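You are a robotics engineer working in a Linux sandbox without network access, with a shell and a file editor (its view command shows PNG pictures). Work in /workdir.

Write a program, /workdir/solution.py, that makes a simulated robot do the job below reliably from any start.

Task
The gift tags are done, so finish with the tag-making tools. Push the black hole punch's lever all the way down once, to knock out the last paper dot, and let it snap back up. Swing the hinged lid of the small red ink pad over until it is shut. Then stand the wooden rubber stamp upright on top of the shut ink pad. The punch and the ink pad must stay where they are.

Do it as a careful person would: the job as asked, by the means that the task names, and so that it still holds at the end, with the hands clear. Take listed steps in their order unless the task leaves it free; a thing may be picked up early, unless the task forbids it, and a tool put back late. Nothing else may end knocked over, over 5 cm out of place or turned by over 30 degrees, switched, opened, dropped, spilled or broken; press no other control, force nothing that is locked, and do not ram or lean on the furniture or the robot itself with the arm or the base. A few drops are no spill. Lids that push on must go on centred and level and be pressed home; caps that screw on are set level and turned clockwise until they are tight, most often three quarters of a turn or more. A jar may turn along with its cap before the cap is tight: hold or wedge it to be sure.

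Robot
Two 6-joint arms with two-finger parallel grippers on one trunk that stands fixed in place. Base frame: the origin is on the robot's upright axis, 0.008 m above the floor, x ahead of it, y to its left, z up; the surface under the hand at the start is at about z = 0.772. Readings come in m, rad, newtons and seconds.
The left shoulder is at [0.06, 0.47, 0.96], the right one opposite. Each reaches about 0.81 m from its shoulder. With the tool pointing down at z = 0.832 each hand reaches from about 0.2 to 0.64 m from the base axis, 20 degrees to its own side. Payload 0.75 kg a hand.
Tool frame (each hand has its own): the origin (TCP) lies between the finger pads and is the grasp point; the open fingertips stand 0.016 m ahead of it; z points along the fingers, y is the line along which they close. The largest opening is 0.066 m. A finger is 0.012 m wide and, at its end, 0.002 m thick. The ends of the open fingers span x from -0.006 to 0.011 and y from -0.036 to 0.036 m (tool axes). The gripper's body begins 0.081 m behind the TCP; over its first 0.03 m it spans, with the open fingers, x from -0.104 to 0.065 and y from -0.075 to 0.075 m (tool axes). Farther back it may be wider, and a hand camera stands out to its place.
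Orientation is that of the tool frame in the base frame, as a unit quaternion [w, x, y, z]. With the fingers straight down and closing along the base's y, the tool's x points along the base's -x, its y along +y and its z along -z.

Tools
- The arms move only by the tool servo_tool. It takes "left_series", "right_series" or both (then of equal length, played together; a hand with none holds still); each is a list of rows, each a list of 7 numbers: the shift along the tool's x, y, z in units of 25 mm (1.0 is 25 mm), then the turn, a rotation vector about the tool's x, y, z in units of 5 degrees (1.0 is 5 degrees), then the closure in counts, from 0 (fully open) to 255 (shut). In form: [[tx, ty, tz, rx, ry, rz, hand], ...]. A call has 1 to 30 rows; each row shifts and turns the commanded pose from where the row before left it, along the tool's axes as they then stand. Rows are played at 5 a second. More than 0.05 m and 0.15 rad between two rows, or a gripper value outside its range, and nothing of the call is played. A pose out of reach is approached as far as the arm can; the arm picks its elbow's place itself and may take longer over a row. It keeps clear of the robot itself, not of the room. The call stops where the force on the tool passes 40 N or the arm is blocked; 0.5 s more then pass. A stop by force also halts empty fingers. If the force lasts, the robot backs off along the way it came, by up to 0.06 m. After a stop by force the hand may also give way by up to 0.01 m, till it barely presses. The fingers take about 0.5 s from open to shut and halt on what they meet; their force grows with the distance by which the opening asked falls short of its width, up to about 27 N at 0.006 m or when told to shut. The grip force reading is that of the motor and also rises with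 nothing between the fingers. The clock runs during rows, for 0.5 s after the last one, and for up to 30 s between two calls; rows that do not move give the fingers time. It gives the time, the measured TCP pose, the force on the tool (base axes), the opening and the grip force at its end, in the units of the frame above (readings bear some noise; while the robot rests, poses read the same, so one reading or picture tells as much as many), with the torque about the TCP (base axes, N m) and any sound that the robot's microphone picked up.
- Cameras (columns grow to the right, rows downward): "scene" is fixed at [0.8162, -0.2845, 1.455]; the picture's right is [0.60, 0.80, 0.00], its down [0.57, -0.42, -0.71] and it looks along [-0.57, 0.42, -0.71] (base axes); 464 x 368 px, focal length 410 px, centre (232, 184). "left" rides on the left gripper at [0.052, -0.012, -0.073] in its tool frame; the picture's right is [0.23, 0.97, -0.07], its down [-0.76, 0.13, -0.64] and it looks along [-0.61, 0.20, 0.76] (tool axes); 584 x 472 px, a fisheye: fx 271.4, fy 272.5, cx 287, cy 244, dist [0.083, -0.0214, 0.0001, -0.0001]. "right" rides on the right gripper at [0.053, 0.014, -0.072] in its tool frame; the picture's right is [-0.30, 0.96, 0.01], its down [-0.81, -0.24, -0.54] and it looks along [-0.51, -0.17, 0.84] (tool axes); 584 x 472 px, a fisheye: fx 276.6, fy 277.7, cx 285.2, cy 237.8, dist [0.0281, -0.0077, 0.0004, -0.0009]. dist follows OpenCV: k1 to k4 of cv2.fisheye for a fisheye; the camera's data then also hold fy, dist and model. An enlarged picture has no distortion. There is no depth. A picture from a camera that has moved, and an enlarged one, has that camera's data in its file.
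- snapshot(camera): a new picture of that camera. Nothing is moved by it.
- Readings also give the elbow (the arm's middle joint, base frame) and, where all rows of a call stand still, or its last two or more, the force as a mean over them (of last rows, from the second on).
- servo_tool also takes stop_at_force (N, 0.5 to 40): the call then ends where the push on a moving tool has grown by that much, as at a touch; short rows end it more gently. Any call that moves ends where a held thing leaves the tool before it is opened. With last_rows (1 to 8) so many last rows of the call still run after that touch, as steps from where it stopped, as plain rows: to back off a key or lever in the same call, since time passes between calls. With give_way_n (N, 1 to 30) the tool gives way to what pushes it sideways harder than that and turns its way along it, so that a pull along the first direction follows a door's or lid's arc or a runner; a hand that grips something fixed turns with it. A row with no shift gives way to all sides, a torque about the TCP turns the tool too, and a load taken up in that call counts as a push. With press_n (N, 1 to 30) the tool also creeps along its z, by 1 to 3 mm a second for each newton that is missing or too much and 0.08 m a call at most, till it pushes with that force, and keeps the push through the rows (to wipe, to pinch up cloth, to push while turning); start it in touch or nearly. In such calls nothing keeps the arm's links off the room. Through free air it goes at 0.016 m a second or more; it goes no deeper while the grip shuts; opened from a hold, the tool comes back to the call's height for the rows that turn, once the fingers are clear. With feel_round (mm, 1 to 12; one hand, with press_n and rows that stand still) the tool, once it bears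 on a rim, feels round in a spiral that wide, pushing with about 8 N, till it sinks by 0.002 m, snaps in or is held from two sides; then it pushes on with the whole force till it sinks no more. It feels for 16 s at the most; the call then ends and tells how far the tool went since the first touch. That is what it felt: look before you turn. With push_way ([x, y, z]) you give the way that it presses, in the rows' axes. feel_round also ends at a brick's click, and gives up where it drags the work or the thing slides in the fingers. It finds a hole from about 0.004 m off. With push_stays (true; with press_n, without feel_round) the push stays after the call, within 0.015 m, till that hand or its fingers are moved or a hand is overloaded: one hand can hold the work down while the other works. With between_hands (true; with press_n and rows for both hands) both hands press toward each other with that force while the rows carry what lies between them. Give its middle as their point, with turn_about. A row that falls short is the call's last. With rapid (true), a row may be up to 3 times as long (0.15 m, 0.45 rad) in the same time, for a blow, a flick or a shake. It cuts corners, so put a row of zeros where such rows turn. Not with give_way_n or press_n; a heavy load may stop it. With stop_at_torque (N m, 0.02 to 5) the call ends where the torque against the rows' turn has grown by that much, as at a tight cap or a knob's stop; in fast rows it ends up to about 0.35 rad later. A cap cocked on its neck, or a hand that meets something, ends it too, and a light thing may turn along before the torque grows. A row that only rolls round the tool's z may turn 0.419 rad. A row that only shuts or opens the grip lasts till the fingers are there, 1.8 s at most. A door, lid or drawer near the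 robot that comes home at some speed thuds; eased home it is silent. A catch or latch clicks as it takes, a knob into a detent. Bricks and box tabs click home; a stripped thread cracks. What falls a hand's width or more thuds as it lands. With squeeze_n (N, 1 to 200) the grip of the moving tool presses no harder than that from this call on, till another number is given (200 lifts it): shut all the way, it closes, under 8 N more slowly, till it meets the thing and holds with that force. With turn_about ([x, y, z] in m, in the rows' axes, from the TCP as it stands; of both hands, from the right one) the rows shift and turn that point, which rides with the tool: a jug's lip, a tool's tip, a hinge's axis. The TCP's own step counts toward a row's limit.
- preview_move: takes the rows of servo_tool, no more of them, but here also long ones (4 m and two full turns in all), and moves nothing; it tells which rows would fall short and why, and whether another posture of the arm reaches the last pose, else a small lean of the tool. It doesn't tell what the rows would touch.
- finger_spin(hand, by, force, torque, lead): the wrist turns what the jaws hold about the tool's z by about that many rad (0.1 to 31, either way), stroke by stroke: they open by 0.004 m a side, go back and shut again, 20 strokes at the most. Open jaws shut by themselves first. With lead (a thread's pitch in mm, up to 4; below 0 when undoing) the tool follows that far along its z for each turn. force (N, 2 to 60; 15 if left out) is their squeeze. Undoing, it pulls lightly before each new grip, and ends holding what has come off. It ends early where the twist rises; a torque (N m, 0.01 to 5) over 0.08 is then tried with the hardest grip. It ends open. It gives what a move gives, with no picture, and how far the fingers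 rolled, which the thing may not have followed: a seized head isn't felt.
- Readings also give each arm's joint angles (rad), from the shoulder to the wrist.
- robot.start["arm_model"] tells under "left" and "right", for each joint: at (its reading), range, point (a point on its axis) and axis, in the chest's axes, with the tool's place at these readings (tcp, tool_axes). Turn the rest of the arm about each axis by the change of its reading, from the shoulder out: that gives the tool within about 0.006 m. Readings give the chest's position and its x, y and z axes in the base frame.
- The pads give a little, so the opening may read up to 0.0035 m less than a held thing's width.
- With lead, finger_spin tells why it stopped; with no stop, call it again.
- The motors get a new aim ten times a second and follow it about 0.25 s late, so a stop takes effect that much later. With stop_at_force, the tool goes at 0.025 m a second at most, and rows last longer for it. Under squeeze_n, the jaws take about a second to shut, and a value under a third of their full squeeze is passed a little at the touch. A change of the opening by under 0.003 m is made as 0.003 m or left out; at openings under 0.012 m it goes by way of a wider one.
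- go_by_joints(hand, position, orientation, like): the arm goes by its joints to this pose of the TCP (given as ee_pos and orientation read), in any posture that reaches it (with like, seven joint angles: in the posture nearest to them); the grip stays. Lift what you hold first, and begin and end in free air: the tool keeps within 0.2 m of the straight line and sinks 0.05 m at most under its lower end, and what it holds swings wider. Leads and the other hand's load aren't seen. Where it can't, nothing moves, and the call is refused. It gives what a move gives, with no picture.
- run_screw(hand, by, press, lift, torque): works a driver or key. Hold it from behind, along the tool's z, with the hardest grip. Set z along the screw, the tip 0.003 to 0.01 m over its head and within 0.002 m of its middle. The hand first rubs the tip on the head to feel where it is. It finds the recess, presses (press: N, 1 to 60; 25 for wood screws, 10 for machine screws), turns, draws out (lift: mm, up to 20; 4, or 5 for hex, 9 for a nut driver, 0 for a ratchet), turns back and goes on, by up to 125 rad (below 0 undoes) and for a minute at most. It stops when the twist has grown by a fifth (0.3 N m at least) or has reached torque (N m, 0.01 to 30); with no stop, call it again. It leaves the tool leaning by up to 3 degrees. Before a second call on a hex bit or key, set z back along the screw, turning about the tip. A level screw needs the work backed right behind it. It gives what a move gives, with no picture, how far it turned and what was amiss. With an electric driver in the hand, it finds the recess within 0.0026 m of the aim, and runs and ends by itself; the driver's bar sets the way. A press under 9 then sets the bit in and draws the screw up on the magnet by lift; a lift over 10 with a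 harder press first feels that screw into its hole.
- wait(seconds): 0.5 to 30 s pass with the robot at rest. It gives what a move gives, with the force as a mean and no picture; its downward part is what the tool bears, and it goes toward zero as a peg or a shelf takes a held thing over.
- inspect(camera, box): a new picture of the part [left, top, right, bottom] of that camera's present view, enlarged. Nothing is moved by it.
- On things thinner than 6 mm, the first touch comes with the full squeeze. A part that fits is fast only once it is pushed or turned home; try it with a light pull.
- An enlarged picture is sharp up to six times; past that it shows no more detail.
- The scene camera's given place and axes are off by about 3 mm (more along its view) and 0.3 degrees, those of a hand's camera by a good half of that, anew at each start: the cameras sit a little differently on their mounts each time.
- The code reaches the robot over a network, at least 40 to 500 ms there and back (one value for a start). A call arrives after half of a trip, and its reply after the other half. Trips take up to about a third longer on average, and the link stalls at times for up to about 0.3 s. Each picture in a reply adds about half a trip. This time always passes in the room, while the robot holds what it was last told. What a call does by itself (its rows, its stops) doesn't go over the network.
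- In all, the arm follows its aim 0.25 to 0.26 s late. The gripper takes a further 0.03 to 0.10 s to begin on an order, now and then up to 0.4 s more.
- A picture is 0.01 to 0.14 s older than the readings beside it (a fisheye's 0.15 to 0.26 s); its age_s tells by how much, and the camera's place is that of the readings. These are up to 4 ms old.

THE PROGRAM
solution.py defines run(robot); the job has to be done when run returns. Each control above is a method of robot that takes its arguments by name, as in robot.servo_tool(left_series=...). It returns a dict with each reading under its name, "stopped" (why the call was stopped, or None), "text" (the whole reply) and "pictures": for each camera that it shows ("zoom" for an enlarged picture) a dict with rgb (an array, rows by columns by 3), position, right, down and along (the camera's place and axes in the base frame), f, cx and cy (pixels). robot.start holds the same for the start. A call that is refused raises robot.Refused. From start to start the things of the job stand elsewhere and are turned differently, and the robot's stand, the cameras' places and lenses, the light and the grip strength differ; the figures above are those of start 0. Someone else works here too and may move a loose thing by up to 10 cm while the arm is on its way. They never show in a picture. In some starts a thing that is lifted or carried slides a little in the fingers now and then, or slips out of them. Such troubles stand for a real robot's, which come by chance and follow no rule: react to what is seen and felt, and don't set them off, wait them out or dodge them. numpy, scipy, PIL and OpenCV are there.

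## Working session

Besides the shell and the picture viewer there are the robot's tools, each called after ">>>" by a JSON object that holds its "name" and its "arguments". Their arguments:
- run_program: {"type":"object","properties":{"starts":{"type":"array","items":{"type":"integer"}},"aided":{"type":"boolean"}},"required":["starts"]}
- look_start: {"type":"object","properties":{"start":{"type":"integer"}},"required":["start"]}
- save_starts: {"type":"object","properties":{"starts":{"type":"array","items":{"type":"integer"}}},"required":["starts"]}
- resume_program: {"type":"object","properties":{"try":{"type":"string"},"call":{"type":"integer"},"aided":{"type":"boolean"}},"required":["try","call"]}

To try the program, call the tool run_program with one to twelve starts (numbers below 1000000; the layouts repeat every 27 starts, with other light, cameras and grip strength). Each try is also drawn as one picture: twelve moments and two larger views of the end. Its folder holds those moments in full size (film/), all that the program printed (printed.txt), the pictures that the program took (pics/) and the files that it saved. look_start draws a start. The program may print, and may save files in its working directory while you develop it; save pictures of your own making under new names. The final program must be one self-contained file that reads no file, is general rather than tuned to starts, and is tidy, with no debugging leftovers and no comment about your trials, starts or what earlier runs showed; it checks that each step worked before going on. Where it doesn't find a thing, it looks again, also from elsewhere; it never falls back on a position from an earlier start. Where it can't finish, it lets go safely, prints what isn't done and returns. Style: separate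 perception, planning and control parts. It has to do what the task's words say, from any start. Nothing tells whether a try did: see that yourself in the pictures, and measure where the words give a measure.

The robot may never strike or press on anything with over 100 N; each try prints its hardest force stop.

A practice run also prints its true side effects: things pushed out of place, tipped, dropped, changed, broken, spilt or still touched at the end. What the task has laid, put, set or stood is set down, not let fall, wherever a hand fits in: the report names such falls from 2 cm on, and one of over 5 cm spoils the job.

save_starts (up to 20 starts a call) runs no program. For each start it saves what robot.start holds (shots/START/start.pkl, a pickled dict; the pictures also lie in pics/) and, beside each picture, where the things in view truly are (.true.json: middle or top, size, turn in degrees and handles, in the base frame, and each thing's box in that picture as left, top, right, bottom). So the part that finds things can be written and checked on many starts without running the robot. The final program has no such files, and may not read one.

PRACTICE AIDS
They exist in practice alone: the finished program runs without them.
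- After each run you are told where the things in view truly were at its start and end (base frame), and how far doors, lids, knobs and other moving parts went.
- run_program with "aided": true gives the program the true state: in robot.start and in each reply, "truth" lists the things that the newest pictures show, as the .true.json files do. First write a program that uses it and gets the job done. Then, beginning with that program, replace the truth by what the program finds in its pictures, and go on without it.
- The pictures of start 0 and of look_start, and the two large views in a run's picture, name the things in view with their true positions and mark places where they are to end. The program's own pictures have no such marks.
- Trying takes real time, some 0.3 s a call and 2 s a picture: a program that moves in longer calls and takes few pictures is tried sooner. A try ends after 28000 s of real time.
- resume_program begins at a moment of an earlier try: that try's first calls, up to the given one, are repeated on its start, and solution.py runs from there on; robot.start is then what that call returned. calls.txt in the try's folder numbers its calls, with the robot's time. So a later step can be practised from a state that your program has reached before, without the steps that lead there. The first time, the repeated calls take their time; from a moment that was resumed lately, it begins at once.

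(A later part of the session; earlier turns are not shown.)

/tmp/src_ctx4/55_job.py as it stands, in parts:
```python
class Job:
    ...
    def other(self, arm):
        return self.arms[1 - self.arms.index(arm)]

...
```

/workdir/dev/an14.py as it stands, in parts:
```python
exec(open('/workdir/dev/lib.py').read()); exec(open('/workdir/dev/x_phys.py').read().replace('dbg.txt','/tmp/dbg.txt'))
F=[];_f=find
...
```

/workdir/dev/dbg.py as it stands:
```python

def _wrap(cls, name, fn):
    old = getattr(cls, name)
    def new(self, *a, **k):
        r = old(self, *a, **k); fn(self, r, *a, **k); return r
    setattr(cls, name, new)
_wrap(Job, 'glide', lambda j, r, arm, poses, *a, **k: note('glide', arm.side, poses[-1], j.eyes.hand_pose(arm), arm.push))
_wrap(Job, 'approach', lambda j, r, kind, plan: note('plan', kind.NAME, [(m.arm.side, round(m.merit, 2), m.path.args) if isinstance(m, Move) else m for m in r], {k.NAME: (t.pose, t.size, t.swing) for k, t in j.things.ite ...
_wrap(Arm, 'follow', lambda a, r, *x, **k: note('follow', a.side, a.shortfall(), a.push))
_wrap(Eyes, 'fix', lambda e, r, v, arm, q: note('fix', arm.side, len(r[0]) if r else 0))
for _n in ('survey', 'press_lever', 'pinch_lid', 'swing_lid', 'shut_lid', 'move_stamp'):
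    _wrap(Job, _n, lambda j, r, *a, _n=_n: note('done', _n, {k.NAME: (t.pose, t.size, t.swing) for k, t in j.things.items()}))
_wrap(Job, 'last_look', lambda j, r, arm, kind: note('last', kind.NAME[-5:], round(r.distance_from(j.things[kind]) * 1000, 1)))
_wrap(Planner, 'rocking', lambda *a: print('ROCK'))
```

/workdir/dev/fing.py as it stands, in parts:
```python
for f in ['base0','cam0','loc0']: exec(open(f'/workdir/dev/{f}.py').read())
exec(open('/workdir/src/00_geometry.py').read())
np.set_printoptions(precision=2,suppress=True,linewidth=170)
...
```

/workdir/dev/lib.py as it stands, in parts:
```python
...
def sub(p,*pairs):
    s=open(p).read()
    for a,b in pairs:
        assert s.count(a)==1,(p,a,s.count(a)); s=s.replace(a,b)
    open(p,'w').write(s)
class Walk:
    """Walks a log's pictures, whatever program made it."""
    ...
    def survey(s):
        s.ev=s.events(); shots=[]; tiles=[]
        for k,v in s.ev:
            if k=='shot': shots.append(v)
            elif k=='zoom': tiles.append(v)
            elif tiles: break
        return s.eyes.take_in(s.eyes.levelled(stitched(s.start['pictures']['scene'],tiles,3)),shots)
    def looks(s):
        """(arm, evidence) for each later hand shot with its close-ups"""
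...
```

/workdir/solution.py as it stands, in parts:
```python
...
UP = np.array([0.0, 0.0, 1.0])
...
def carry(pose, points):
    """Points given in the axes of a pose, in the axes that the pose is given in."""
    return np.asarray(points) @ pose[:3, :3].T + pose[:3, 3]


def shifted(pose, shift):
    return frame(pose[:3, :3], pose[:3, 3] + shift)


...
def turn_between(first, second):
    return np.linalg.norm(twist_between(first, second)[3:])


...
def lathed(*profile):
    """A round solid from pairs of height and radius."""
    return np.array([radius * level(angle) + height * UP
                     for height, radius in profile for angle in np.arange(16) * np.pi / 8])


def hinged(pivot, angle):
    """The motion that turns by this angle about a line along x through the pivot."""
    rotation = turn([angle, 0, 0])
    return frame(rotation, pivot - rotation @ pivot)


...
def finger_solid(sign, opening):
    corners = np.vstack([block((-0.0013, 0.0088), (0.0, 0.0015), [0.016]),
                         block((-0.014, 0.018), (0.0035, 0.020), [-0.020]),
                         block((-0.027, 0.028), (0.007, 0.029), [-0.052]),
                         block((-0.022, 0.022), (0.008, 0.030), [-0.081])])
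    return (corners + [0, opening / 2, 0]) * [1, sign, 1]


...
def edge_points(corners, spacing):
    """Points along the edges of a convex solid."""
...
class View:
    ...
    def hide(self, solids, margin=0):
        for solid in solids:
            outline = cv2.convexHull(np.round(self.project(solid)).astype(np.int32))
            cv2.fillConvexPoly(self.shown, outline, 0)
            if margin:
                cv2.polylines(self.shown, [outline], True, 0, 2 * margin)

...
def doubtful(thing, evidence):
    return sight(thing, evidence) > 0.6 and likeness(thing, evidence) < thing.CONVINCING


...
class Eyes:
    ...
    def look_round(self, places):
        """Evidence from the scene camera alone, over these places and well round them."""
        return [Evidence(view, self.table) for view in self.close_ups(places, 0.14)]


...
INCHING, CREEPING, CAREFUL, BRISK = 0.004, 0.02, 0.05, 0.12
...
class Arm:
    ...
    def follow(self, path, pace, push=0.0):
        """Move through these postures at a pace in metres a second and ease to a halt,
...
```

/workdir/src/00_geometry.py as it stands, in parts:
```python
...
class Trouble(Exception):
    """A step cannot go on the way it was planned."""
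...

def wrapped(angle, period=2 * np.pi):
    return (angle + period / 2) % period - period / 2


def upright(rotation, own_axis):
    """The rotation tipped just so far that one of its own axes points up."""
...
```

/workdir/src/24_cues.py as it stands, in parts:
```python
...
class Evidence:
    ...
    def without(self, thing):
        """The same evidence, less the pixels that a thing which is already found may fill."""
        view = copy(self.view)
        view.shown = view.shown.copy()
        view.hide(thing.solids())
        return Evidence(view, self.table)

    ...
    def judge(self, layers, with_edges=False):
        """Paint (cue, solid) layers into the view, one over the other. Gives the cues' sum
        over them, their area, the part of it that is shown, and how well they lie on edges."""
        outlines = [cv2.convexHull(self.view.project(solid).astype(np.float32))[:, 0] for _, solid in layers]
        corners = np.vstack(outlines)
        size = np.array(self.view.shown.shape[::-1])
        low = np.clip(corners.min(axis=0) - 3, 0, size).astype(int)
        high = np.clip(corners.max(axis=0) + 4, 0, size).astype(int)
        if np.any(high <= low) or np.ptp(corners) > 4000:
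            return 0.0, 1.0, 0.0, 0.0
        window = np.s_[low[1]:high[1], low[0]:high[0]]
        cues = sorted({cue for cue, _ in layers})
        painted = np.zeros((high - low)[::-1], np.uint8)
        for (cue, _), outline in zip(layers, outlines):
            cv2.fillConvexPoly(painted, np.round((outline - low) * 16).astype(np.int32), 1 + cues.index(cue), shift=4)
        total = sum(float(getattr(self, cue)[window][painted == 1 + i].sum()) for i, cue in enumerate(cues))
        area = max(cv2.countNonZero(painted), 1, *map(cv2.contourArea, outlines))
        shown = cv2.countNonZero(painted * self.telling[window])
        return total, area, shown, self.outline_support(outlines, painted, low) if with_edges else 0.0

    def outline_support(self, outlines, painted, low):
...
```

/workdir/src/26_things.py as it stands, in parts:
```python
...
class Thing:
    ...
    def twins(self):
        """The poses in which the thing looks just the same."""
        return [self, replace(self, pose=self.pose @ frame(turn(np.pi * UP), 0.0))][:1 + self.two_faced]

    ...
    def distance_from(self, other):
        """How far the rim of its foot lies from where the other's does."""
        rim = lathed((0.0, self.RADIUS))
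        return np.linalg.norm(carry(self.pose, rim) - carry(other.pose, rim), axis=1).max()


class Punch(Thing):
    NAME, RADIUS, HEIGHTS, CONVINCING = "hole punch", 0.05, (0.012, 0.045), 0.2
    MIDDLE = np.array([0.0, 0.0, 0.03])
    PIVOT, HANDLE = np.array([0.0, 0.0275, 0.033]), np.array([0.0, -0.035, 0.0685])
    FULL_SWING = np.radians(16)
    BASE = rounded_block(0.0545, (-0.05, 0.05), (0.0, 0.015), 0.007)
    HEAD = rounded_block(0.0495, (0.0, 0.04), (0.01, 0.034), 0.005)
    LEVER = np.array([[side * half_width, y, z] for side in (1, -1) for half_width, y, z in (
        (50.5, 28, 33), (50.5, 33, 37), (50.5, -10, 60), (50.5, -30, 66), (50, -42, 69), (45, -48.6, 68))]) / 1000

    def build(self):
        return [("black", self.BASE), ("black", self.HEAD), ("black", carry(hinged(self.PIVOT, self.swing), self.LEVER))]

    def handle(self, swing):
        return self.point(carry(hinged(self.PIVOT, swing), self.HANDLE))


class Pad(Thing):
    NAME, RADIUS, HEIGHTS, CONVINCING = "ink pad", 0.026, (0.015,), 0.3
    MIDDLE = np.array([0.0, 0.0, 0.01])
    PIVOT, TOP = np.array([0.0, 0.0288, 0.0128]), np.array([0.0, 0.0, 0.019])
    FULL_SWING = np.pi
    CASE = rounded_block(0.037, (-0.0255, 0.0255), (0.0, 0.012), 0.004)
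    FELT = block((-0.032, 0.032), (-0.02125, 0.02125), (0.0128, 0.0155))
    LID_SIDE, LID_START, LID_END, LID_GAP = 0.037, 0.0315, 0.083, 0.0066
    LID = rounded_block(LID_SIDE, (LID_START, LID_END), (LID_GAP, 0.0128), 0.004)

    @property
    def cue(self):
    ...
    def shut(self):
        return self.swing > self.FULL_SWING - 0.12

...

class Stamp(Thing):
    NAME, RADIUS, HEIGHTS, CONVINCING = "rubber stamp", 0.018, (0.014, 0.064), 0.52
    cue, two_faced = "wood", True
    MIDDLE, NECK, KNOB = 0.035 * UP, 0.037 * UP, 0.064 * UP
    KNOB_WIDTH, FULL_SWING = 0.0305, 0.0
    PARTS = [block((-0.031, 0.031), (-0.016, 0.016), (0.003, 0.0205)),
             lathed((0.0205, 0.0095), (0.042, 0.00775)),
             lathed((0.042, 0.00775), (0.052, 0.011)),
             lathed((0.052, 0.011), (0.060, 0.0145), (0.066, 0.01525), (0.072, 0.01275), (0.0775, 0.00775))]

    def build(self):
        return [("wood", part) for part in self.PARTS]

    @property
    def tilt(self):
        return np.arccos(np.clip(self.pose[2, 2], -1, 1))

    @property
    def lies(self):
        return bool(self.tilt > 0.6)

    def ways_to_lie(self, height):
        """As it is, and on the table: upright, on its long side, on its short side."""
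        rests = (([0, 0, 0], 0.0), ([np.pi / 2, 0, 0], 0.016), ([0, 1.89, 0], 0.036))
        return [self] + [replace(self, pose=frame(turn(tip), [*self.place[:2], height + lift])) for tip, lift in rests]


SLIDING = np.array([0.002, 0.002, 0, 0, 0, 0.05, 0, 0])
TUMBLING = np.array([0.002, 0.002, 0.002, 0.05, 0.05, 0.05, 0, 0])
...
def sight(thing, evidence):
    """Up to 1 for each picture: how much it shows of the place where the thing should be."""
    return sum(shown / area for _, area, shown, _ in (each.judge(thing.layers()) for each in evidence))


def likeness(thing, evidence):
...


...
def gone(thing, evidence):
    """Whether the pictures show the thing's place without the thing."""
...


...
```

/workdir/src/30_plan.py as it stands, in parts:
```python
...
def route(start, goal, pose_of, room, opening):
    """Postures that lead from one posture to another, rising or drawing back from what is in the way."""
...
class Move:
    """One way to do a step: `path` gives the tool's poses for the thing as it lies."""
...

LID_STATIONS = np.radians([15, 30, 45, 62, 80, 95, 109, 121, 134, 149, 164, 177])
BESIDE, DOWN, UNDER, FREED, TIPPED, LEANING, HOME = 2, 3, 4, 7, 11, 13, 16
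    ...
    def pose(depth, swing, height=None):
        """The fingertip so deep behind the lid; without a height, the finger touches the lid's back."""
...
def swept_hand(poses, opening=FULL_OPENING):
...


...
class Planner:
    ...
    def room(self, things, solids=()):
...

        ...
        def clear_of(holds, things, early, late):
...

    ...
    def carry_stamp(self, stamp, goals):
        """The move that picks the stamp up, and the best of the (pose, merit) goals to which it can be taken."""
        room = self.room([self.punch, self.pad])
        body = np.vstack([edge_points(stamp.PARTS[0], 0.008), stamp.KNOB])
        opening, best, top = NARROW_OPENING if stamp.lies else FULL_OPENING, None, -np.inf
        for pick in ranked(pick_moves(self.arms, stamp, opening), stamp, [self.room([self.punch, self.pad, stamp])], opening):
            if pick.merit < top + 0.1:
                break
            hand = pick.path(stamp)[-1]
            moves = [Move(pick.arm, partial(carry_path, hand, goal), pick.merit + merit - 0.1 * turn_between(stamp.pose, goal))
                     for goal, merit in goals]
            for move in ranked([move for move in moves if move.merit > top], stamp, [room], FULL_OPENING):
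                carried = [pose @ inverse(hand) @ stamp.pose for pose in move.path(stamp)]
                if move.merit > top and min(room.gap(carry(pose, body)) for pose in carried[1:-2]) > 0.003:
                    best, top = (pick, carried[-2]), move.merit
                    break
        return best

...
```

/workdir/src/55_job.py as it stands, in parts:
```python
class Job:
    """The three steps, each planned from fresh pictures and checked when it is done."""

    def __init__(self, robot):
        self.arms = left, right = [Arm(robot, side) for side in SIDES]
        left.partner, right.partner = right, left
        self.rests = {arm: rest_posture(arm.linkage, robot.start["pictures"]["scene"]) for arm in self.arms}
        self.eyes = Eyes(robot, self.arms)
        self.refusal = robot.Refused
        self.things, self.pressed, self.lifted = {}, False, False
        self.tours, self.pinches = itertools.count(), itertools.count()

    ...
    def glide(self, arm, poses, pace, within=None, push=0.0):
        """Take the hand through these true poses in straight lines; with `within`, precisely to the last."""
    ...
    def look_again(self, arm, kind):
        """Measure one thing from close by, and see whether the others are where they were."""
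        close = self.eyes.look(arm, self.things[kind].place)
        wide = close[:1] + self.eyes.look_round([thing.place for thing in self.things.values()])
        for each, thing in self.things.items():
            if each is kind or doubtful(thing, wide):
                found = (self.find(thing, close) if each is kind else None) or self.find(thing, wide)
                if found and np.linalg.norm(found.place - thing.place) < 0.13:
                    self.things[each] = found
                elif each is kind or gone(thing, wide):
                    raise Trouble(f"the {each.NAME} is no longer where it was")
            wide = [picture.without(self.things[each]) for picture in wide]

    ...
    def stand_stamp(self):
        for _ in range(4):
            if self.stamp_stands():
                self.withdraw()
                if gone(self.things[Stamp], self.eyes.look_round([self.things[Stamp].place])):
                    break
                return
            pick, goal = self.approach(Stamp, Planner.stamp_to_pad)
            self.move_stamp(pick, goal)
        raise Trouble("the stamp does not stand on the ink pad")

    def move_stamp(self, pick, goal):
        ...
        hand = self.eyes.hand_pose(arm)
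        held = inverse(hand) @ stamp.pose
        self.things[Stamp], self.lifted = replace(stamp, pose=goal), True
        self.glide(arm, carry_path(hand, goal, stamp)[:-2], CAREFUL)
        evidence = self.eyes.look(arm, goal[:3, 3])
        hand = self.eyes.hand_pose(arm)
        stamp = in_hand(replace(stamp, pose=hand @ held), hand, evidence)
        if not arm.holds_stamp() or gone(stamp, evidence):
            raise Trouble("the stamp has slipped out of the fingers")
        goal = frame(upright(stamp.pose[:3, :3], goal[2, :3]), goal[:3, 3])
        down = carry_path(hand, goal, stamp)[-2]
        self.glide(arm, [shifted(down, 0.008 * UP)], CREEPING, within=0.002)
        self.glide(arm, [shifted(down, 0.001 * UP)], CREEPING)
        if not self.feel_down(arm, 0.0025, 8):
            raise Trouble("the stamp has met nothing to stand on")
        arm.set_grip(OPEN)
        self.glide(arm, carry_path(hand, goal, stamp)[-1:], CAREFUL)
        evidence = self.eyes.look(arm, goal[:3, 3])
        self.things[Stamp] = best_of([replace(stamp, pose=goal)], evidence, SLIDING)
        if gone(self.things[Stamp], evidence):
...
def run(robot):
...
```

View /workdir/v/a.png

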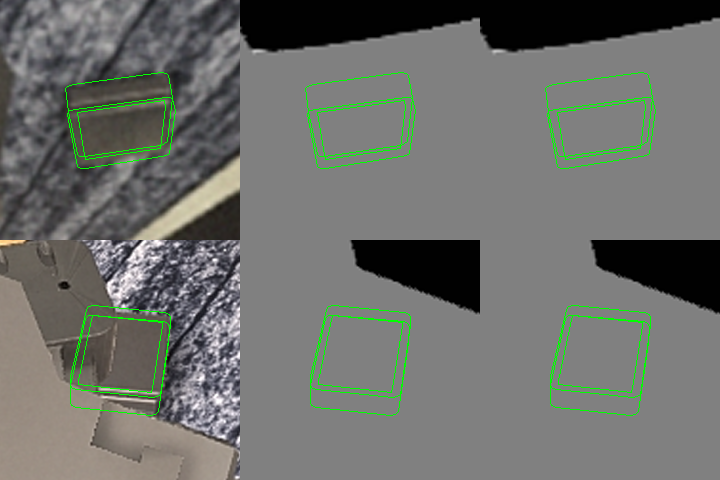

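```bash
cd /workdir && export OMP_NUM_THREADS=1 OPENBLAS_NUM_THREADS=1 && python - <<'E'
import sys; sys.path.insert(0,'dev')
from lib import sub
sub('src/24_cues.py',('''        total = sum(float(getattr(self, cue)[window][painted == 1 + i].sum()) for i, cue in enumerate(cues))
        area = max(cv2.countNonZero(painted), 1, *map(cv2.contourArea, outlines))
        shown = cv2.countNonZero(painted * self.telling[window])
        return total, area, shown, self.outline_support(outlines, painted, low) if with_edges else 0.0
''','''        votes = np.concatenate([getattr(self, cue)[window][painted == 1 + i] for i, cue in enumerate(cues)])
        area = max(len(votes), 1, *map(cv2.contourArea, outlines))
        on_edges = self.outline_support(outlines, painted, low) if with_edges else 0.0
        return float(votes.sum()), area, np.count_nonzero(votes), on_edges
'''),("the part of it that is shown, and how well","the part of it that tells anything, and how well"))
E
cat > dev/an41.py <<'E'
import sys; sys.path.insert(0,'/workdir/dev')
from lib import *
import os
from multiprocessing import Pool
def one(run):
    w=Walk(run); ev=w.survey(); N=[l[1] for l in w.A if l[0]=='note']; low={}
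    j=w.job; j.tour=lambda:(); tk=j.eyes.take_in; j.eyes.take_in=lambda:ev; j.survey()
    ref=[n for n in N if n[0]=='done'][0][2]; dev=max(min(t.distance_from(k(*ref[k.NAME])) for t in j.things[k].twins()) for k in j.things)
    for arm,ev in w.looks():
        p=[n for n in w.notes[-3:] if n[0]=='plan']
        if len(ev)==3 and p:
            wide=[ev[0],ev[2]]
            for k in (Punch,Stamp,Pad):
                t=k(*p[-1][-1][k.NAME]); e=ev[:2] if k.NAME==p[-1][1] else wide
                if sight(t,e)>0.6 or k.NAME==p[-1][1]: low.setdefault(k.NAME==p[-1][1],[]).append((round(float(likeness(t,e)/k.CONVINCING),1),k.NAME[-3:]))
                wide=[e.without(t) for e in wide]
    return '%s d%.0f %s%s %s%s'%(run[9:],dev*1000,*min(low[True]),*min(low[False]))
if __name__=='__main__':
    print(' | '.join(Pool(2).map(one,[r for r in sorted(os.listdir('/workdir/runs')) if r[:3] in sys.argv[1:]],1)))
E
python dev/an41.py 029 030 031 041 045 051
```

```text
multiprocessing.pool.RemoteTraceback: 
"""
Traceback (most recent call last):
  File "/workdir/dev/an41.py", line 17, in one
    return '%s d%.0f %s%s %s%s'%(run[9:],dev*1000,*min(low[True]),*min(low[False]))
                                                       ~~~^^^^^^
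KeyError: True
"""

The above exception was the direct cause of the following exception:

Traceback (most recent call last):
  File "/workdir/dev/an41.py", line 19, in <module>
    print(' | '.join(Pool(2).map(one,[r for r in sorted(os.listdir('/workdir/runs')) if r[:3] in sys.argv[1:]],1)))
                     ~~~~~~~~~~~^^^^^^^^^^^^^^^^^^^^^^^^^^^^^^^^^^^^^^^^^^^^^^^^^^^^^^^^^^^^^^^^^^^^^^^^^^^^^^^^^
KeyError: True
```

```bash
cd /workdir && export OMP_NUM_THREADS=1 OPENBLAS_NUM_THREADS=1 && sed -i "s/low={}/low={True:[(9,'')],False:[(9,'')]}/" dev/an41.py && timeout 575 python dev/an41.py 030 031 041 045 051
```

```text
107 d0 1.8amp 1.8amp | 26 d0 1.8amp 1.7amp | 31 d0 1.8amp 1.8amp | 40 d0 1.8amp 1.5pad | 1001 d0 1.6amp 1.6amp | 20502 d0 1.8amp 1.5amp | 333333 d0 1.8amp 1.6amp | 470004 d0 1.5amp 1.5amp | 765432 d0 1.8amp 1.7amp | 98765 d0 1.8amp 1.8amp | 1028 d0 1.6amp 1.7amp | 134 d0 1.9amp 1.9amp | 51 d0 1.8amp 1.7amp | 5555 d0 1.8amp 1.7amp | 67 d0 1.8amp 1.5amp | 77777 d0 1.8amp 1.6amp | 134 d0 1.9amp 1.8pad | 22 d0 1.8amp 1.7amp | 35 d0 1.8amp 1.6amp | 108 d0 1.8amp 1.6pad | 109 d0 1.8amp 1.6amp | 110 d0 1.6amp 1.4amp | 111 d0 1.5pad 1.7amp | 112 d0 1.7amp 1.4amp | 113 d0 2.2pad 1.6amp | 114 d0 1.8amp 1.8amp | 115 d0 1.8amp 1.8amp | 117 d0 1.8amp 1.6amp
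```

```bash
cd /workdir && export OMP_NUM_THREADS=1 OPENBLAS_NUM_THREADS=1 && python - <<'E'
import sys; sys.path.insert(0,'dev')
from lib import sub
sub('src/55_job.py',('''        """Measure one thing from close by, and see whether the others are where they were."""
''','''        """Measure one thing from close by, and see whether the others are where they were.
        Another that was missed from here before has since been found by a survey, which counts more."""
'''),('''                elif each is kind or gone(thing, wide):
''','''                elif each is kind or (gone(thing, wide) and (each, kind) not in self.missed):
                    self.missed.add((each, kind))
'''),("self.things, self.pressed, self.lifted = {}, False, False","self.things, self.missed, self.pressed, self.lifted = {}, set(), False, False"))
E
bash dev/mk.sh dev/dbg.py && python -c "import solution" && rm -rf /tmp/src_ctx7b && cp -r src /tmp/src_ctx7b
```

```text
(no output)
```

>>> {"name": "run_program", "arguments": {"starts": [113,118,119,120,121,122,123,124]}}

```text
start 113: the program ran to its end; ended at 361 s after 164 calls; force stops 0; side effects: none; picture: runs/052_start113/film.png
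truly, at the start (base frame, m): hole punch lever middle [0.43, 0.212, 0.831], turned to -0.0 degrees (shut 0.0, open 16.0); ink pad lid middle [0.402, 0.104, 0.786], turned to -0.0 degrees (shut 0.0, open 180.0); rubber stamp middle [0.456, -0.187, 0.814], turned -178.0 degrees; red ink pad middle [0.35, 0.083, 0.783], turned -69.0 degrees; hole punch middle [0.44, 0.216, 0.793], turned -70.0 degrees; fox card middle [0.557, -0.043, 0.776], turned 90.0 degrees; greeting card middle [0.577, 0.26, 0.775], turned -90.0 degrees; paper hat cutout middle [0.574, -0.003, 0.776], turned 114.0 degrees; foam tape roll middle [0.6, 0.089, 0.78], turned -88.0 degrees; frosted paper sprig middle [0.611, -0.069, 0.775], turned 48.0 degrees; plywood sledge shape middle [0.615, 0.022, 0.778], turned 72.0 degrees; paper poinsettia middle [0.617, 0.025, 0.775], turned 65.0 degrees; paper baubles cutout middle [0.631, -0.012, 0.777], turned -128.0 degrees; paper deer cutout middle [0.635, -0.087, 0.776], turned 26.0 degrees; paper poinsettia middle [0.634, 0.041, 0.776], turned -12.0 degrees; paper snowball cutout middle [0.649, 0.0, 0.776], turned 14.0 degrees
truly, at the end (base frame, m): hole punch lever middle [0.43, 0.213, 0.831], turned to -0.0 degrees (shut 0.0, open 16.0); ink pad lid middle [0.352, 0.082, 0.79], turned to 180.0 degrees (shut 0.0, open 180.0); rubber stamp middle [0.349, 0.083, 0.832], turned 113.0 degrees; red ink pad middle [0.35, 0.082, 0.783], turned -67.0 degrees; hole punch middle [0.44, 0.216, 0.793], turned -71.0 degrees; greeting card middle [0.577, 0.26, 0.775], turned -90.0 degrees; patterned paper sheet middle [0.588, 0.434, 0.776], its own corners [[0.525, 0.501, 0.776], [0.521, 0.371, 0.775], [0.651, 0.367, 0.775], [0.655, 0.497, 0.775]], 100%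 lying open
truly, parts that move: hole punch lever turns from 0 (shut) to 16 (open) degrees: -0 at the start, -0 to 16 on the way, -0 at the end; ink pad lid turns from 0 (shut) to 180 (open) degrees: -0 at the start, -0 to 180 on the way, 180 at the end
Done: the punch was pressed once, and the stamp stands on the shut ink pad.

start 118: the program ran to its end; ended at 297 s after 155 calls; force stops 0; side effects: none; picture: runs/052_start118/film.png
truly, at the start (base frame, m): hole punch lever middle [0.404, 0.245, 0.836], turned to -0.0 degrees (shut 0.0, open 16.0); ink pad lid middle [0.339, 0.155, 0.792], turned to -0.0 degrees (shut 0.0, open 180.0); rubber stamp middle [0.315, -0.158, 0.82], turned -63.0 degrees; red ink pad middle [0.387, 0.125, 0.789], turned 58.0 degrees; hole punch middle [0.41, 0.253, 0.799], turned -38.0 degrees; fox card middle [0.54, -0.024, 0.782], turned -24.0 degrees; greeting card middle [0.559, 0.267, 0.782], turned -90.0 degrees; paper hat cutout middle [0.553, 0.018, 0.782], turned 77.0 degrees; frosted paper sprig middle [0.581, -0.054, 0.782], turned 46.0 degrees; foam tape roll middle [0.573, 0.104, 0.786], turned -89.0 degrees; plywood sledge shape middle [0.586, 0.038, 0.784], turned 71.0 degrees; paper poinsettia middle [0.589, 0.04, 0.782], turned 64.0 degrees; paper baubles cutout middle [0.603, 0.003, 0.783], turned -130.0 degrees; paper deer cutout middle [0.604, -0.072, 0.782], turned 24.0 degrees; paper poinsettia middle [0.606, 0.056, 0.782], turned -14.0 degrees; patterned paper sheet middle [0.568, 0.45, 0.782], its own corners [[0.506, 0.518, 0.782], [0.499, 0.388, 0.782], [0.629, 0.382, 0.782], [0.636, 0.511, 0.782]], 100% lying open
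truly, at the end (base frame, m): hole punch lever middle [0.404, 0.245, 0.836], turned to -0.0 degrees (shut 0.0, open 16.0); ink pad lid middle [0.387, 0.127, 0.797], turned to 180.0 degrees (shut 0.0, open 180.0); rubber stamp middle [0.387, 0.127, 0.838], turned -122.0 degrees; red ink pad middle [0.388, 0.126, 0.789], turned 59.0 degrees; hole punch middle [0.41, 0.253, 0.799], turned -38.0 degrees; greeting card middle [0.559, 0.267, 0.782], turned -90.0 degrees; clear wrapper middle [0.57, -0.384, 0.787], its own corners [[0.536, -0.38, 0.782], [0.544, -0.404, 0.782], [0.602, -0.38, 0.782], [0.598, -0.365, 0.782]], 72% lying open; patterned paper sheet middle [0.568, 0.45, 0.782], its own corners [[0.506, 0.518, 0.782], [0.499, 0.388, 0.782], [0.629, 0.382, 0.782], [0.636, 0.511, 0.782]], 100% lying open
truly, parts that move: hole punch lever turns from 0 (shut) to 16 (open) degrees: -0 at the start, -0 to 16 on the way, -0 at the end; ink pad lid turns from 0 (shut) to 180 (open) degrees: -0 at the start, -0 to 180 on the way, 180 at the end
Done: the punch was pressed once, and the stamp stands on the shut ink pad.

start 119: the program ran to its end; ended at 339 s after 161 calls; force stops 0; side effects: none; picture: runs/052_start119/film.png
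truly, at the start (base frame, m): hole punch lever middle [0.407, 0.265, 0.839], turned to -0.0 degrees (shut 0.0, open 16.0); ink pad lid middle [0.338, 0.033, 0.794], turned to -0.0 degrees (shut 0.0, open 180.0); rubber stamp middle [0.439, -0.043, 0.822], turned -92.0 degrees; red ink pad middle [0.352, -0.021, 0.791], turned 15.0 degrees; fox card middle [0.541, -0.04, 0.784], turned -67.0 degrees; paper hat cutout middle [0.581, 0.034, 0.784], turned 90.0 degrees; hole punch middle [0.416, 0.26, 0.801], turned -118.0 degrees; frosted paper sprig middle [0.611, -0.031, 0.783], turned 50.0 degrees; paper deer cutout middle [0.635, -0.047, 0.784], turned 27.0 degrees; plywood sledge shape middle [0.612, 0.061, 0.786], turned 74.0 degrees; paper baubles cutout middle [0.63, 0.027, 0.785], turned -127.0 degrees; paper poinsettia middle [0.615, 0.064, 0.783], turned 67.0 degrees; foam tape roll middle [0.595, 0.127, 0.788], turned -86.0 degrees; paper snowball cutout middle [0.647, 0.041, 0.784], turned 16.0 degrees; paper poinsettia middle [0.63, 0.081, 0.784], turned -10.0 degrees; paper poinsettia middle [0.646, 0.061, 0.784], turned 3.0 degrees
truly, at the end (base frame, m): hole punch lever middle [0.407, 0.264, 0.839], turned to -0.0 degrees (shut 0.0, open 16.0); ink pad lid middle [0.355, -0.023, 0.798], turned to 180.0 degrees (shut 0.0, open 180.0); rubber stamp middle [0.355, -0.021, 0.839], turned -164.0 degrees; red ink pad middle [0.355, -0.025, 0.791], turned 15.0 degrees; hole punch middle [0.416, 0.26, 0.801], turned -118.0 degrees; greeting card middle [0.571, 0.301, 0.783], turned -62.0 degrees; patterned paper sheet middle [0.571, 0.472, 0.784], its own corners [[0.506, 0.537, 0.784], [0.506, 0.407, 0.783], [0.636, 0.407, 0.783], [0.636, 0.537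, 0.783]], 100% lying open; clear wrapper middle [0.618, -0.36, 0.788], its own corners [[0.583, -0.359, 0.783], [0.593, -0.382, 0.783], [0.65, -0.355, 0.783], [0.645, -0.341, 0.784]], 72% lying open
truly, parts that move: hole punch lever turns from 0 (shut) to 16 (open) degrees: -0 at the start, -0 to 16 on the way, -0 at the end; ink pad lid turns from 0 (shut) to 180 (open) degrees: -0 at the start, -0 to 180 on the way, 180 at the end
Done: the punch was pressed once, and the stamp stands on the shut ink pad.

start 120: the program ran to its end; ended at 368 s after 161 calls; force stops 0; side effects: none; picture: runs/052_start120/film.png
truly, at the start (base frame, m): hole punch lever middle [0.476, 0.222, 0.839], turned to -0.0 degrees (shut 0.0, open 16.0); ink pad lid middle [0.444, -0.031, 0.793], turned to -0.0 degrees (shut 0.0, open 180.0); rubber stamp middle [0.378, -0.135, 0.822], turned 76.0 degrees; red ink pad middle [0.425, 0.023, 0.791], turned -160.0 degrees; hole punch middle [0.482, 0.23, 0.801], turned -39.0 degrees; fox card middle [0.578, -0.145, 0.783], turned 178.0 degrees; frosted paper sprig middle [0.637, -0.074, 0.783], turned 42.0 degrees; paper hat cutout middle [0.621, -0.006, 0.784], turned 85.0 degrees; paper deer cutout middle [0.659, -0.094, 0.784], turned 20.0 degrees; paper baubles cutout middle [0.663, -0.019, 0.784], turned -134.0 degrees; plywood sledge shape middle [0.65, 0.017, 0.785], turned 66.0 degrees; paper poinsettia middle [0.653, 0.02, 0.783], turned 59.0 degrees; greeting card middle [0.633, 0.243, 0.783], turned -144.0 degrees
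truly, at the end (base frame, m): hole punch lever middle [0.476, 0.222, 0.839], turned to -0.0 degrees (shut 0.0, open 16.0); ink pad lid middle [0.427, 0.021, 0.798], turned to 180.0 degrees (shut 0.0, open 180.0); rubber stamp middle [0.426, 0.021, 0.839], turned 22.0 degrees; red ink pad middle [0.427, 0.023, 0.791], turned -159.0 degrees; hole punch middle [0.482, 0.23, 0.801], turned -39.0 degrees; clear wrapper middle [0.6, -0.402, 0.788], its own corners [[0.566, -0.395, 0.783], [0.572, -0.42, 0.783], [0.633, -0.4, 0.783], [0.63, -0.386, 0.783]], 72% lying open; fox card middle [0.578, -0.145, 0.783], turned 178.0 degrees
truly, parts that move: hole punch lever turns from 0 (shut) to 16 (open) degrees: -0 at the start, -0 to 16 on the way, -0 at the end; ink pad lid turns from 0 (shut) to 180 (open) degrees: -0 at the start, -0 to 180 on the way, 180 at the end
Done: the punch was pressed once, and the stamp stands on the shut ink pad.

start 121: the program ran to its end; ended at 319 s after 153 calls; force stops 0; side effects: none; picture: runs/052_start121/film.png
truly, at the start (base frame, m): hole punch lever middle [0.442, 0.128, 0.839], turned to -0.0 degrees (shut 0.0, open 16.0); ink pad lid middle [0.461, 0.022, 0.795], turned to -0.0 degrees (shut 0.0, open 180.0); rubber stamp middle [0.398, -0.274, 0.823], turned 19.0 degrees; red ink pad middle [0.444, -0.032, 0.792], turned -17.0 degrees; hole punch middle [0.452, 0.125, 0.802], turned -108.0 degrees; greeting card middle [0.583, 0.173, 0.784], turned -78.0 degrees; foam tape roll middle [0.615, 0.001, 0.789], turned -84.0 degrees; paper hat cutout middle [0.589, -0.079, 0.785], turned 70.0 degrees; paper poinsettia middle [0.637, -0.061, 0.784], turned 69.0 degrees; plywood sledge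 shape middle [0.634, -0.064, 0.787], turned 76.0 degrees; paper poinsettia middle [0.652, -0.044, 0.785], turned -9.0 degrees; fox card middle [0.578, -0.214, 0.785], turned 169.0 degrees; patterned paper sheet middle [0.579, 0.345, 0.785], its own corners [[0.512, 0.408, 0.785], [0.516, 0.278, 0.784], [0.646, 0.282, 0.784], [0.642, 0.412, 0.784]], 100% lying open; paper baubles cutout middle [0.653, -0.097, 0.785], turned -125.0 degrees; paper poinsettia middle [0.668, -0.063, 0.785], turned 5.0 degrees; small paper poinsettia middle [0.681, -0.082, 0.785], turned 94.0 degrees
truly, at the end (base frame, m): hole punch lever middle [0.442, 0.128, 0.839], turned to -0.0 degrees (shut 0.0, open 16.0); ink pad lid middle [0.446, -0.032, 0.799], turned to 180.0 degrees (shut 0.0, open 180.0); rubber stamp middle [0.447, -0.032, 0.84], turned -13.0 degrees; red ink pad middle [0.445, -0.034, 0.792], turned -13.0 degrees; hole punch middle [0.452, 0.125, 0.802], turned -108.0 degrees; patterned paper sheet middle [0.579, 0.345, 0.785], its own corners [[0.512, 0.408, 0.785], [0.516, 0.278, 0.784], [0.646, 0.282, 0.784], [0.642, 0.412, 0.784]], 100% lying open; fox card middle [0.578, -0.214, 0.785], turned 169.0 degrees; greeting card middle [0.583, 0.173, 0.784], turned -78.0 degrees
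truly, parts that move: hole punch lever turns from 0 (shut) to 16 (open) degrees: -0 at the start, -0 to 16 on the way, -0 at the end; ink pad lid turns from 0 (shut) to 180 (open) degrees: -0 at the start, -0 to 180 on the way, 180 at the end
Done: the punch was pressed once, and the stamp stands on the shut ink pad.

start 122: the program ran to its end; ended at 362 s after 183 calls; force stops 0; side effects: none; picture: runs/052_start122/film.png
truly, at the start (base frame, m): hole punch lever middle [0.437, 0.191, 0.839], turned to -0.0 degrees (shut 0.0, open 16.0); ink pad lid middle [0.555, -0.026, 0.795], turned to -0.0 degrees (shut 0.0, open 180.0); rubber stamp middle [0.466, -0.1, 0.823], turned 38.0 degrees; red ink pad middle [0.519, 0.018, 0.792], turned -141.0 degrees; hole punch middle [0.447, 0.19, 0.802], turned -97.0 degrees; greeting card middle [0.593, 0.235, 0.785], turned -77.0 degrees; foam tape roll middle [0.616, 0.064, 0.789], turned -88.0 degrees; fox card middle [0.608, -0.074, 0.785], turned -52.0 degrees; frosted paper sprig middle [0.627, -0.094, 0.784], turned 47.0 degrees; paper deer cutout middle [0.65, -0.112, 0.785], turned 25.0 degrees; patterned paper sheet middle [0.604, 0.409, 0.785], its own corners [[0.542, 0.476, 0.785], [0.537, 0.346, 0.784], [0.667, 0.342, 0.785], [0.672, 0.472, 0.784]], 100% lying open; plywood sledge shape middle [0.63, -0.003, 0.787], turned 72.0 degrees; paper poinsettia middle [0.633, 0.0, 0.784], turned 65.0 degrees; paper baubles cutout middle [0.647, -0.037, 0.786], turned -129.0 degrees; paper poinsettia middle [0.65, 0.016, 0.785], turned -13.0 degrees; paper poinsettia middle [0.665, -0.005, 0.785], turned 1.0 degrees
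truly, at the end (base frame, m): hole punch lever middle [0.437, 0.191, 0.839], turned to -0.0 degrees (shut 0.0, open 16.0); ink pad lid middle [0.521, 0.017, 0.799], turned to 180.0 degrees (shut 0.0, open 180.0); rubber stamp middle [0.52, 0.017, 0.841], turned 37.0 degrees; red ink pad middle [0.52, 0.018, 0.792], turned -142.0 degrees; hole punch middle [0.447, 0.19, 0.802], turned -97.0 degrees; patterned paper sheet middle [0.604, 0.409, 0.785], its own corners [[0.542, 0.476, 0.785], [0.537, 0.346, 0.784], [0.667, 0.342, 0.785], [0.672, 0.472, 0.784]], 100% lying open
truly, parts that move: hole punch lever turns from 0 (shut) to 16 (open) degrees: -0 at the start, -0 to 16 on the way, -0 at the end; ink pad lid turns from 0 (shut) to 180 (open) degrees: -0 at the start, -0 to 180 on the way, 180 at the end
Done: the punch was pressed once, and the stamp stands on the shut ink pad.

start 123: the program ran to its end; ended at 316 s after 167 calls; force stops 0; side effects: none; picture: runs/052_start123/film.png
truly, at the start (base frame, m): hole punch lever middle [0.449, 0.196, 0.842], turned to -0.0 degrees (shut 0.0, open 16.0); ink pad lid middle [0.505, 0.099, 0.798], turned to -0.0 degrees (shut 0.0, open 180.0); rubber stamp middle [0.574, -0.225, 0.827], turned -103.0 degrees; red ink pad middle [0.473, 0.052, 0.796], turned -35.0 degrees; hole punch middle [0.459, 0.197, 0.805], turned -84.0 degrees; greeting card middle [0.617, 0.244, 0.788], turned -29.0 degrees; foam tape roll middle [0.645, 0.077, 0.792], turned -84.0 degrees; fox card middle [0.585, -0.081, 0.788], turned -13.0 degrees; paper hat cutout middle [0.637, -0.017, 0.788], turned 121.0 degrees; plywood sledge shape middle [0.664, 0.012, 0.79], turned 76.0 degrees; paper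 poinsettia middle [0.667, 0.015, 0.788], turned 69.0 degrees; paper poinsettia middle [0.682, 0.032, 0.788], turned -8.0 degrees
truly, at the end (base frame, m): hole punch lever middle [0.449, 0.196, 0.842], turned to -0.0 degrees (shut 0.0, open 16.0); ink pad lid middle [0.474, 0.051, 0.803], turned to 180.0 degrees (shut 0.0, open 180.0); rubber stamp middle [0.474, 0.05, 0.844], turned -34.0 degrees; red ink pad middle [0.474, 0.05, 0.796], turned -35.0 degrees; hole punch middle [0.459, 0.197, 0.805], turned -84.0 degrees
truly, parts that move: hole punch lever turns from 0 (shut) to 16 (open) degrees: -0 at the start, -0 to 16 on the way, -0 at the end; ink pad lid turns from 0 (shut) to 180 (open) degrees: -0 at the start, -0 to 180 on the way, 180 at the end
Done: the punch was pressed once, and the stamp stands on the shut ink pad.

start 124: the program ran to its end; ended at 341 s after 160 calls; force stops 0; side effects: none; picture: runs/052_start124/film.png
truly, at the start (base frame, m): hole punch lever middle [0.54, 0.222, 0.841], turned to -0.0 degrees (shut 0.0, open 16.0); ink pad lid middle [0.406, 0.098, 0.794], turned to -0.0 degrees (shut 0.0, open 180.0); rubber stamp middle [0.474, -0.2, 0.822], turned 167.0 degrees; red ink pad middle [0.462, 0.101, 0.791], turned 93.0 degrees; fox card middle [0.676, -0.15, 0.784], turned -72.0 degrees; paper hat cutout middle [0.688, 0.003, 0.784], turned 118.0 degrees; hole punch middle [0.548, 0.229, 0.802], turned -47.0 degrees; frosted paper sprig middle [0.726, -0.074, 0.783], turned 48.0 degrees; plywood sledge shape middle [0.73, 0.018, 0.786], turned 72.0 degrees
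truly, at the end (base frame, m): hole punch lever middle [0.541, 0.222, 0.841], turned to -0.0 degrees (shut 0.0, open 16.0); ink pad lid middle [0.465, 0.102, 0.798], turned to 180.0 degrees (shut 0.0, open 180.0); rubber stamp middle [0.467, 0.101, 0.84], turned 98.0 degrees; red ink pad middle [0.467, 0.102, 0.791], turned 97.0 degrees; hole punch middle [0.548, 0.229, 0.802], turned -47.0 degrees
truly, parts that move: hole punch lever turns from 0 (shut) to 16 (open) degrees: -0 at the start, -0 to 16 on the way, -0 at the end; ink pad lid turns from 0 (shut) to 180 (open) degrees: -0 at the start, -0 to 180 on the way, 180 at the end
Done: the punch was pressed once, and the stamp stands on the shut ink pad.
```

```bash
cd /workdir && export OMP_NUM_THREADS=1 OPENBLAS_NUM_THREADS=1 && python - <<'E'
import sys; sys.path.insert(0,'dev')
from lib import sub
sub('src/00_geometry.py',('''def wrapped(angle, period=2 * np.pi):
    return (angle + period / 2) % period - period / 2


''',''))
open('dev/lib.py','a').write("def wrapped(angle, period=2*np.pi): return (angle+period/2)%period-period/2\n")
sub('src/55_job.py',('''            raise Trouble("the stamp has slipped out of the fingers")
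''','''            raise Trouble("the stamp has slipped out of the fingers")
        if self.things[Pad].shut and gone(self.things[Pad], [each.without(stamp) for each in evidence]):
            raise Trouble("the ink pad is no longer where it was")
'''),("if gone(self.things[Stamp], self.eyes.look_round(","if doubtful(self.things[Stamp], self.eyes.look_round("),
('class Job:\n','# '+'='*86+'\n# The job\n# '+'='*86+'\n\nclass Job:\n'))
E
cat > dev/final.sh <<'E'
cd /workdir; python - <<'P'
import glob
open('solution.py','w').write('\n\n\n'.join(open(f).read().strip('\n') for f in sorted(glob.glob('src/[0-5]*.py')))+'\n')
P
E
bash dev/final.sh; python - <<'E'
import re,ast,collections
s=open('/workdir/solution.py').read(); t=ast.parse(s)
names=collections.Counter(re.findall(r'[A-Za-z_]\w*',s)); defs=set()
for n in ast.walk(t):
    if isinstance(n,(ast.FunctionDef,ast.ClassDef)): defs.add(n.name)
    elif isinstance(n,ast.Name) and isinstance(n.ctx,ast.Store): defs.add(n.id)
    elif isinstance(n,ast.Attribute) and isinstance(n.ctx,ast.Store): defs.add(n.attr)
print([d for d in defs if names[d]<2])
E
awk 'length>120{print FILENAME":"FNR": "$0}' src/*.py | sed 's/src\///; s/_[a-z]*.py//'
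```

```text
['run']
24:34:         return [tints[..., i] - np.interp(green, shades[:, 0], shades[:, i + 1]) for i in (0, 1)] + [green - shades[0, 0]]
26:39:         return all(np.linalg.norm((self.place - other.place)[:2]) > 0.85 * (self.RADIUS + other.RADIUS) for other in others)
26:58:         return [("black", self.BASE), ("black", self.HEAD), ("black", carry(hinged(self.PIVOT, self.swing), self.LEVER))]
28:49:         view.hide([edge_points(finger_solid(sign, arm.opening), 0.01) for sign in (1, -1)], 3 if self.calibrated else 10)
30:54:     detours = [np.zeros(6)] + [size * np.array([0, -1, bend, 0, 0, 0]) for size in (0.12, 0.25, 0.45) for bend in (0.5, 1.4)]
30:156:     poses = [shifted(grip, [0, y, z]) for y, z in ((0.001, 0.06), (0.001, height + 0.006), (0.001, height - 0.002), (0.002, 0.0))]
30:203:     poses += [pose(np.interp(swing, [0.15, 0.85], [bite, 0.013]), swing) for swing in np.maximum(LID_STATIONS, pad.swing)]
30:213:         yield Move(arm, partial(lid_path, np.array(edge), inward, skew, lean, finger), merit + 4 * (lean - 1.0) - skew ** 2)
30:226:     return [shifted(rear, away), shifted(rear, 0.008 * UP), rear, shifted(front, 0.008 * UP), front, shifted(front, away - 0.01 * UP)]
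30:231:     ways = itertools.product(np.radians(np.arange(-80, 81, 20)), np.radians([20, 32, 42, 52]), np.arange(-3, 5) * np.pi / 4)
30:233:         yield Move(arm, partial(hold_path, ahead + skew, lean, roll), -1.5 * (lean - 0.35) - 0.2 * skew ** 2 - 0.1 * abs(roll))
30:345:                     hold = next(clear_of(holds, [], swept_hand(poses[:FREED + 1]), swept_hand(poses[FREED:release + 1])), None)
30:355:         for pick in ranked(pick_moves(self.arms, stamp, opening), stamp, [self.room([self.punch, self.pad, stamp])], opening):
30:359:             moves = [Move(pick.arm, partial(carry_path, hand, goal), pick.merit + merit - 0.1 * turn_between(stamp.pose, goal))
30:373:         room, girth = self.room([self.punch, self.pad], taken), lathed((0.01, 0.0), (0.01, 0.035), (0.04, 0.01), (0.075, 0.015))
55:26:         """Take the arm to a posture, round the things and the other arm. While a thing is not found, it may be anywhere."""
55:34:         arm.follow(route(arm.goal, joints, partial(self.eyes.calibration.true_pose, arm.linkage), room, arm.opening), BRISK)
55:66:             self.glide(arm, [shifted(pose, -0.015 * pose[:3, 2]), shifted(pose, 0.03 * UP - 0.04 * pose[:3, 2])], CAREFUL)
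```

```bash
cd /workdir && export OMP_NUM_THREADS=1 OPENBLAS_NUM_THREADS=1 && python dev/an30.py > /tmp/lid_before.txt; python - <<'E'
import sys; sys.path.insert(0,'dev')
from lib import sub
sub('src/24_cues.py',("        return [tints[..., i] - np.interp(green, shades[:, 0], shades[:, i + 1]) for i in (0, 1)] + [green - shades[0, 0]]",
"        over_green, over_blue = (tints[..., i] - np.interp(green, shades[:, 0], shades[:, i + 1]) for i in (0, 1))\n        return over_green, over_blue, green - shades[0, 0]"))
sub('src/26_things.py',("(self.RADIUS + other.RADIUS) for other in others)","(self.RADIUS + other.RADIUS)\n                   for other in others)"),
('''        return [("black", self.BASE), ("black", self.HEAD), ("black", carry(hinged(self.PIVOT, self.swing), self.LEVER))]''',
'''        return [("black", part) for part in (self.BASE, self.HEAD, carry(hinged(self.PIVOT, self.swing), self.LEVER))]'''),
("class Punch(Thing):\n",'class Punch(Thing):\n    """The hole punch. Its lever swings down from rest, with the handle towards its own -y."""\n\n'),
("class Pad(Thing):\n",'class Pad(Thing):\n    """The ink pad. Its lid swings from lying flat on its own +y side over to shut."""\n\n'),
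("class Stamp(Thing):\n",'class Stamp(Thing):\n    """The rubber stamp: a wooden block with a turned neck and knob."""\n\n'),
("SLIDING = np.array(","# The first steps of a fit: shift, turn, size and swing. A zero holds that value fixed.\nSLIDING = np.array("))
sub('src/28_eyes.py',("        view.hide([edge_points(finger_solid(sign, arm.opening), 0.01) for sign in (1, -1)], 3 if self.calibrated else 10)",
"        fingers = [edge_points(finger_solid(sign, arm.opening), 0.01) for sign in (1, -1)]\n        view.hide(fingers, 3 if self.calibrated else 10)"))
sub('src/30_plan.py',("bend, 0, 0, 0]) for size in","bend, 0, 0, 0])\n                               for size in"),
("    poses = [shifted(grip, [0, y, z]) for y, z in ((0.001, 0.06), (0.001, height + 0.006), (0.001, height - 0.002), (0.002, 0.0))]",
"    poses = [shifted(grip, [0, 0.001, z]) for z in (0.06, height + 0.006, height - 0.002)]\n    poses.append(shifted(grip, [0, 0.002, 0]))"),
("[bite, 0.013]), swing) for swing in","[bite, 0.013]), swing)\n              for swing in"),
("        yield Move(arm, partial(lid_path, np.array(edge), inward, skew, lean, finger), merit + 4 * (lean - 1.0) - skew ** 2)",
"        path = partial(lid_path, np.array(edge), inward, skew, lean, finger)\n        yield Move(arm, path, merit + 4 * (lean - 1.0) - skew ** 2)"),
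("shifted(rear, 0.008 * UP), rear, shifted(front,","shifted(rear, 0.008 * UP), rear,\n            shifted(front,"),
('''    ways = itertools.product(np.radians(np.arange(-80, 81, 20)), np.radians([20, 32, 42, 52]), np.arange(-3, 5) * np.pi / 4)
    for skew, lean, roll in ways:
        yield Move(arm, partial(hold_path, ahead + skew, lean, roll), -1.5 * (lean - 0.35) - 0.2 * skew ** 2 - 0.1 * abs(roll))''',
'''    ways = itertools.product(range(-80, 81, 20), (20, 32, 42, 52), range(-135, 181, 45))
    for skew, lean, roll in map(np.radians, ways):
        path = partial(hold_path, ahead + skew, lean, roll)
        yield Move(arm, path, -1.5 * (lean - 0.35) - 0.2 * skew ** 2 - 0.1 * abs(roll))'''),
("                    hold = next(clear_of(holds, [], swept_hand(poses[:FREED + 1]), swept_hand(poses[FREED:release + 1])), None)",
"                    early, late = swept_hand(poses[:FREED + 1]), swept_hand(poses[FREED:release + 1])\n                    hold = next(clear_of(holds, [], early, late), None)"),
("        room = self.room([self.punch, self.pad])\n        body","        room, room_with_stamp = self.room([self.punch, self.pad]), self.room([self.punch, self.pad, stamp])\n        body"),
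("stamp, [self.room([self.punch, self.pad, stamp])], opening)","stamp, [room_with_stamp], opening)"),
('''partial(carry_path, hand, goal), pick.merit + merit - 0.1 * turn_between(stamp.pose, goal))
                     for goal, merit in goals]''','''partial(carry_path, hand, goal),
                          pick.merit + merit - 0.1 * turn_between(stamp.pose, goal)) for goal, merit in goals]'''),
("        room, girth = self.room([self.punch, self.pad], taken), lathed(","        room = self.room([self.punch, self.pad], taken)\n        girth = lathed("),
("LID_STATIONS = np.radians(","# The lid's swings along its path, and the places in that path that have a name.\nLID_STATIONS = np.radians("))
sub('src/55_job.py',("the other arm. While a thing is not found, it may be anywhere.","the other arm. A thing not yet found may be anywhere."),
("        arm.follow(route(arm.goal, joints, partial(self.eyes.calibration.true_pose, arm.linkage), room, arm.opening), BRISK)",
"        pose_of = partial(self.eyes.calibration.true_pose, arm.linkage)\n        arm.follow(route(arm.goal, joints, pose_of, room, arm.opening), BRISK)"),
("            self.glide(arm, [shifted(pose, -0.015 * pose[:3, 2]), shifted(pose, 0.03 * UP - 0.04 * pose[:3, 2])], CAREFUL)",
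"            back = -pose[:3, 2]\n            self.glide(arm, [shifted(pose, 0.015 * back), shifted(pose, 0.04 * back + 0.03 * UP)], CAREFUL)"))
E
python dev/an30.py > /tmp/lid_after.txt; diff <(sed 's/ *[0-9]*s\b//g' /tmp/lid_before.txt) <(sed 's/ *[0-9]*s\b//g' /tmp/lid_after.txt) && echo same plans; bash dev/final.sh; awk 'length>120' solution.py | wc -l; wc solution.py; grep -n '#' solution.py | grep -v '====' ; bash dev/mk.sh dev/dbg.py; python -c "import solution"; rm -rf /tmp/src_ctx7c; cp -r src /tmp/src_ctx7c
```

```text
same plans
0
 2011 11182 97154 solution.py
20:# Geometry
145:# The robot's build
271:# Perception: cameras, the table map, and where the hands truly are
604:# Perception: the things
840:# The first steps of a fit: shift, turn, size and swing. A zero holds that value fixed.
1080:# Planning
1257:# The lid's swings along its path, and the places in that path that have a name.
1492:# Control
1633:# The job
1648:    # ---- Moving about ----
1720:    # ---- Looking ----
1789:    # ---- The steps ----
```

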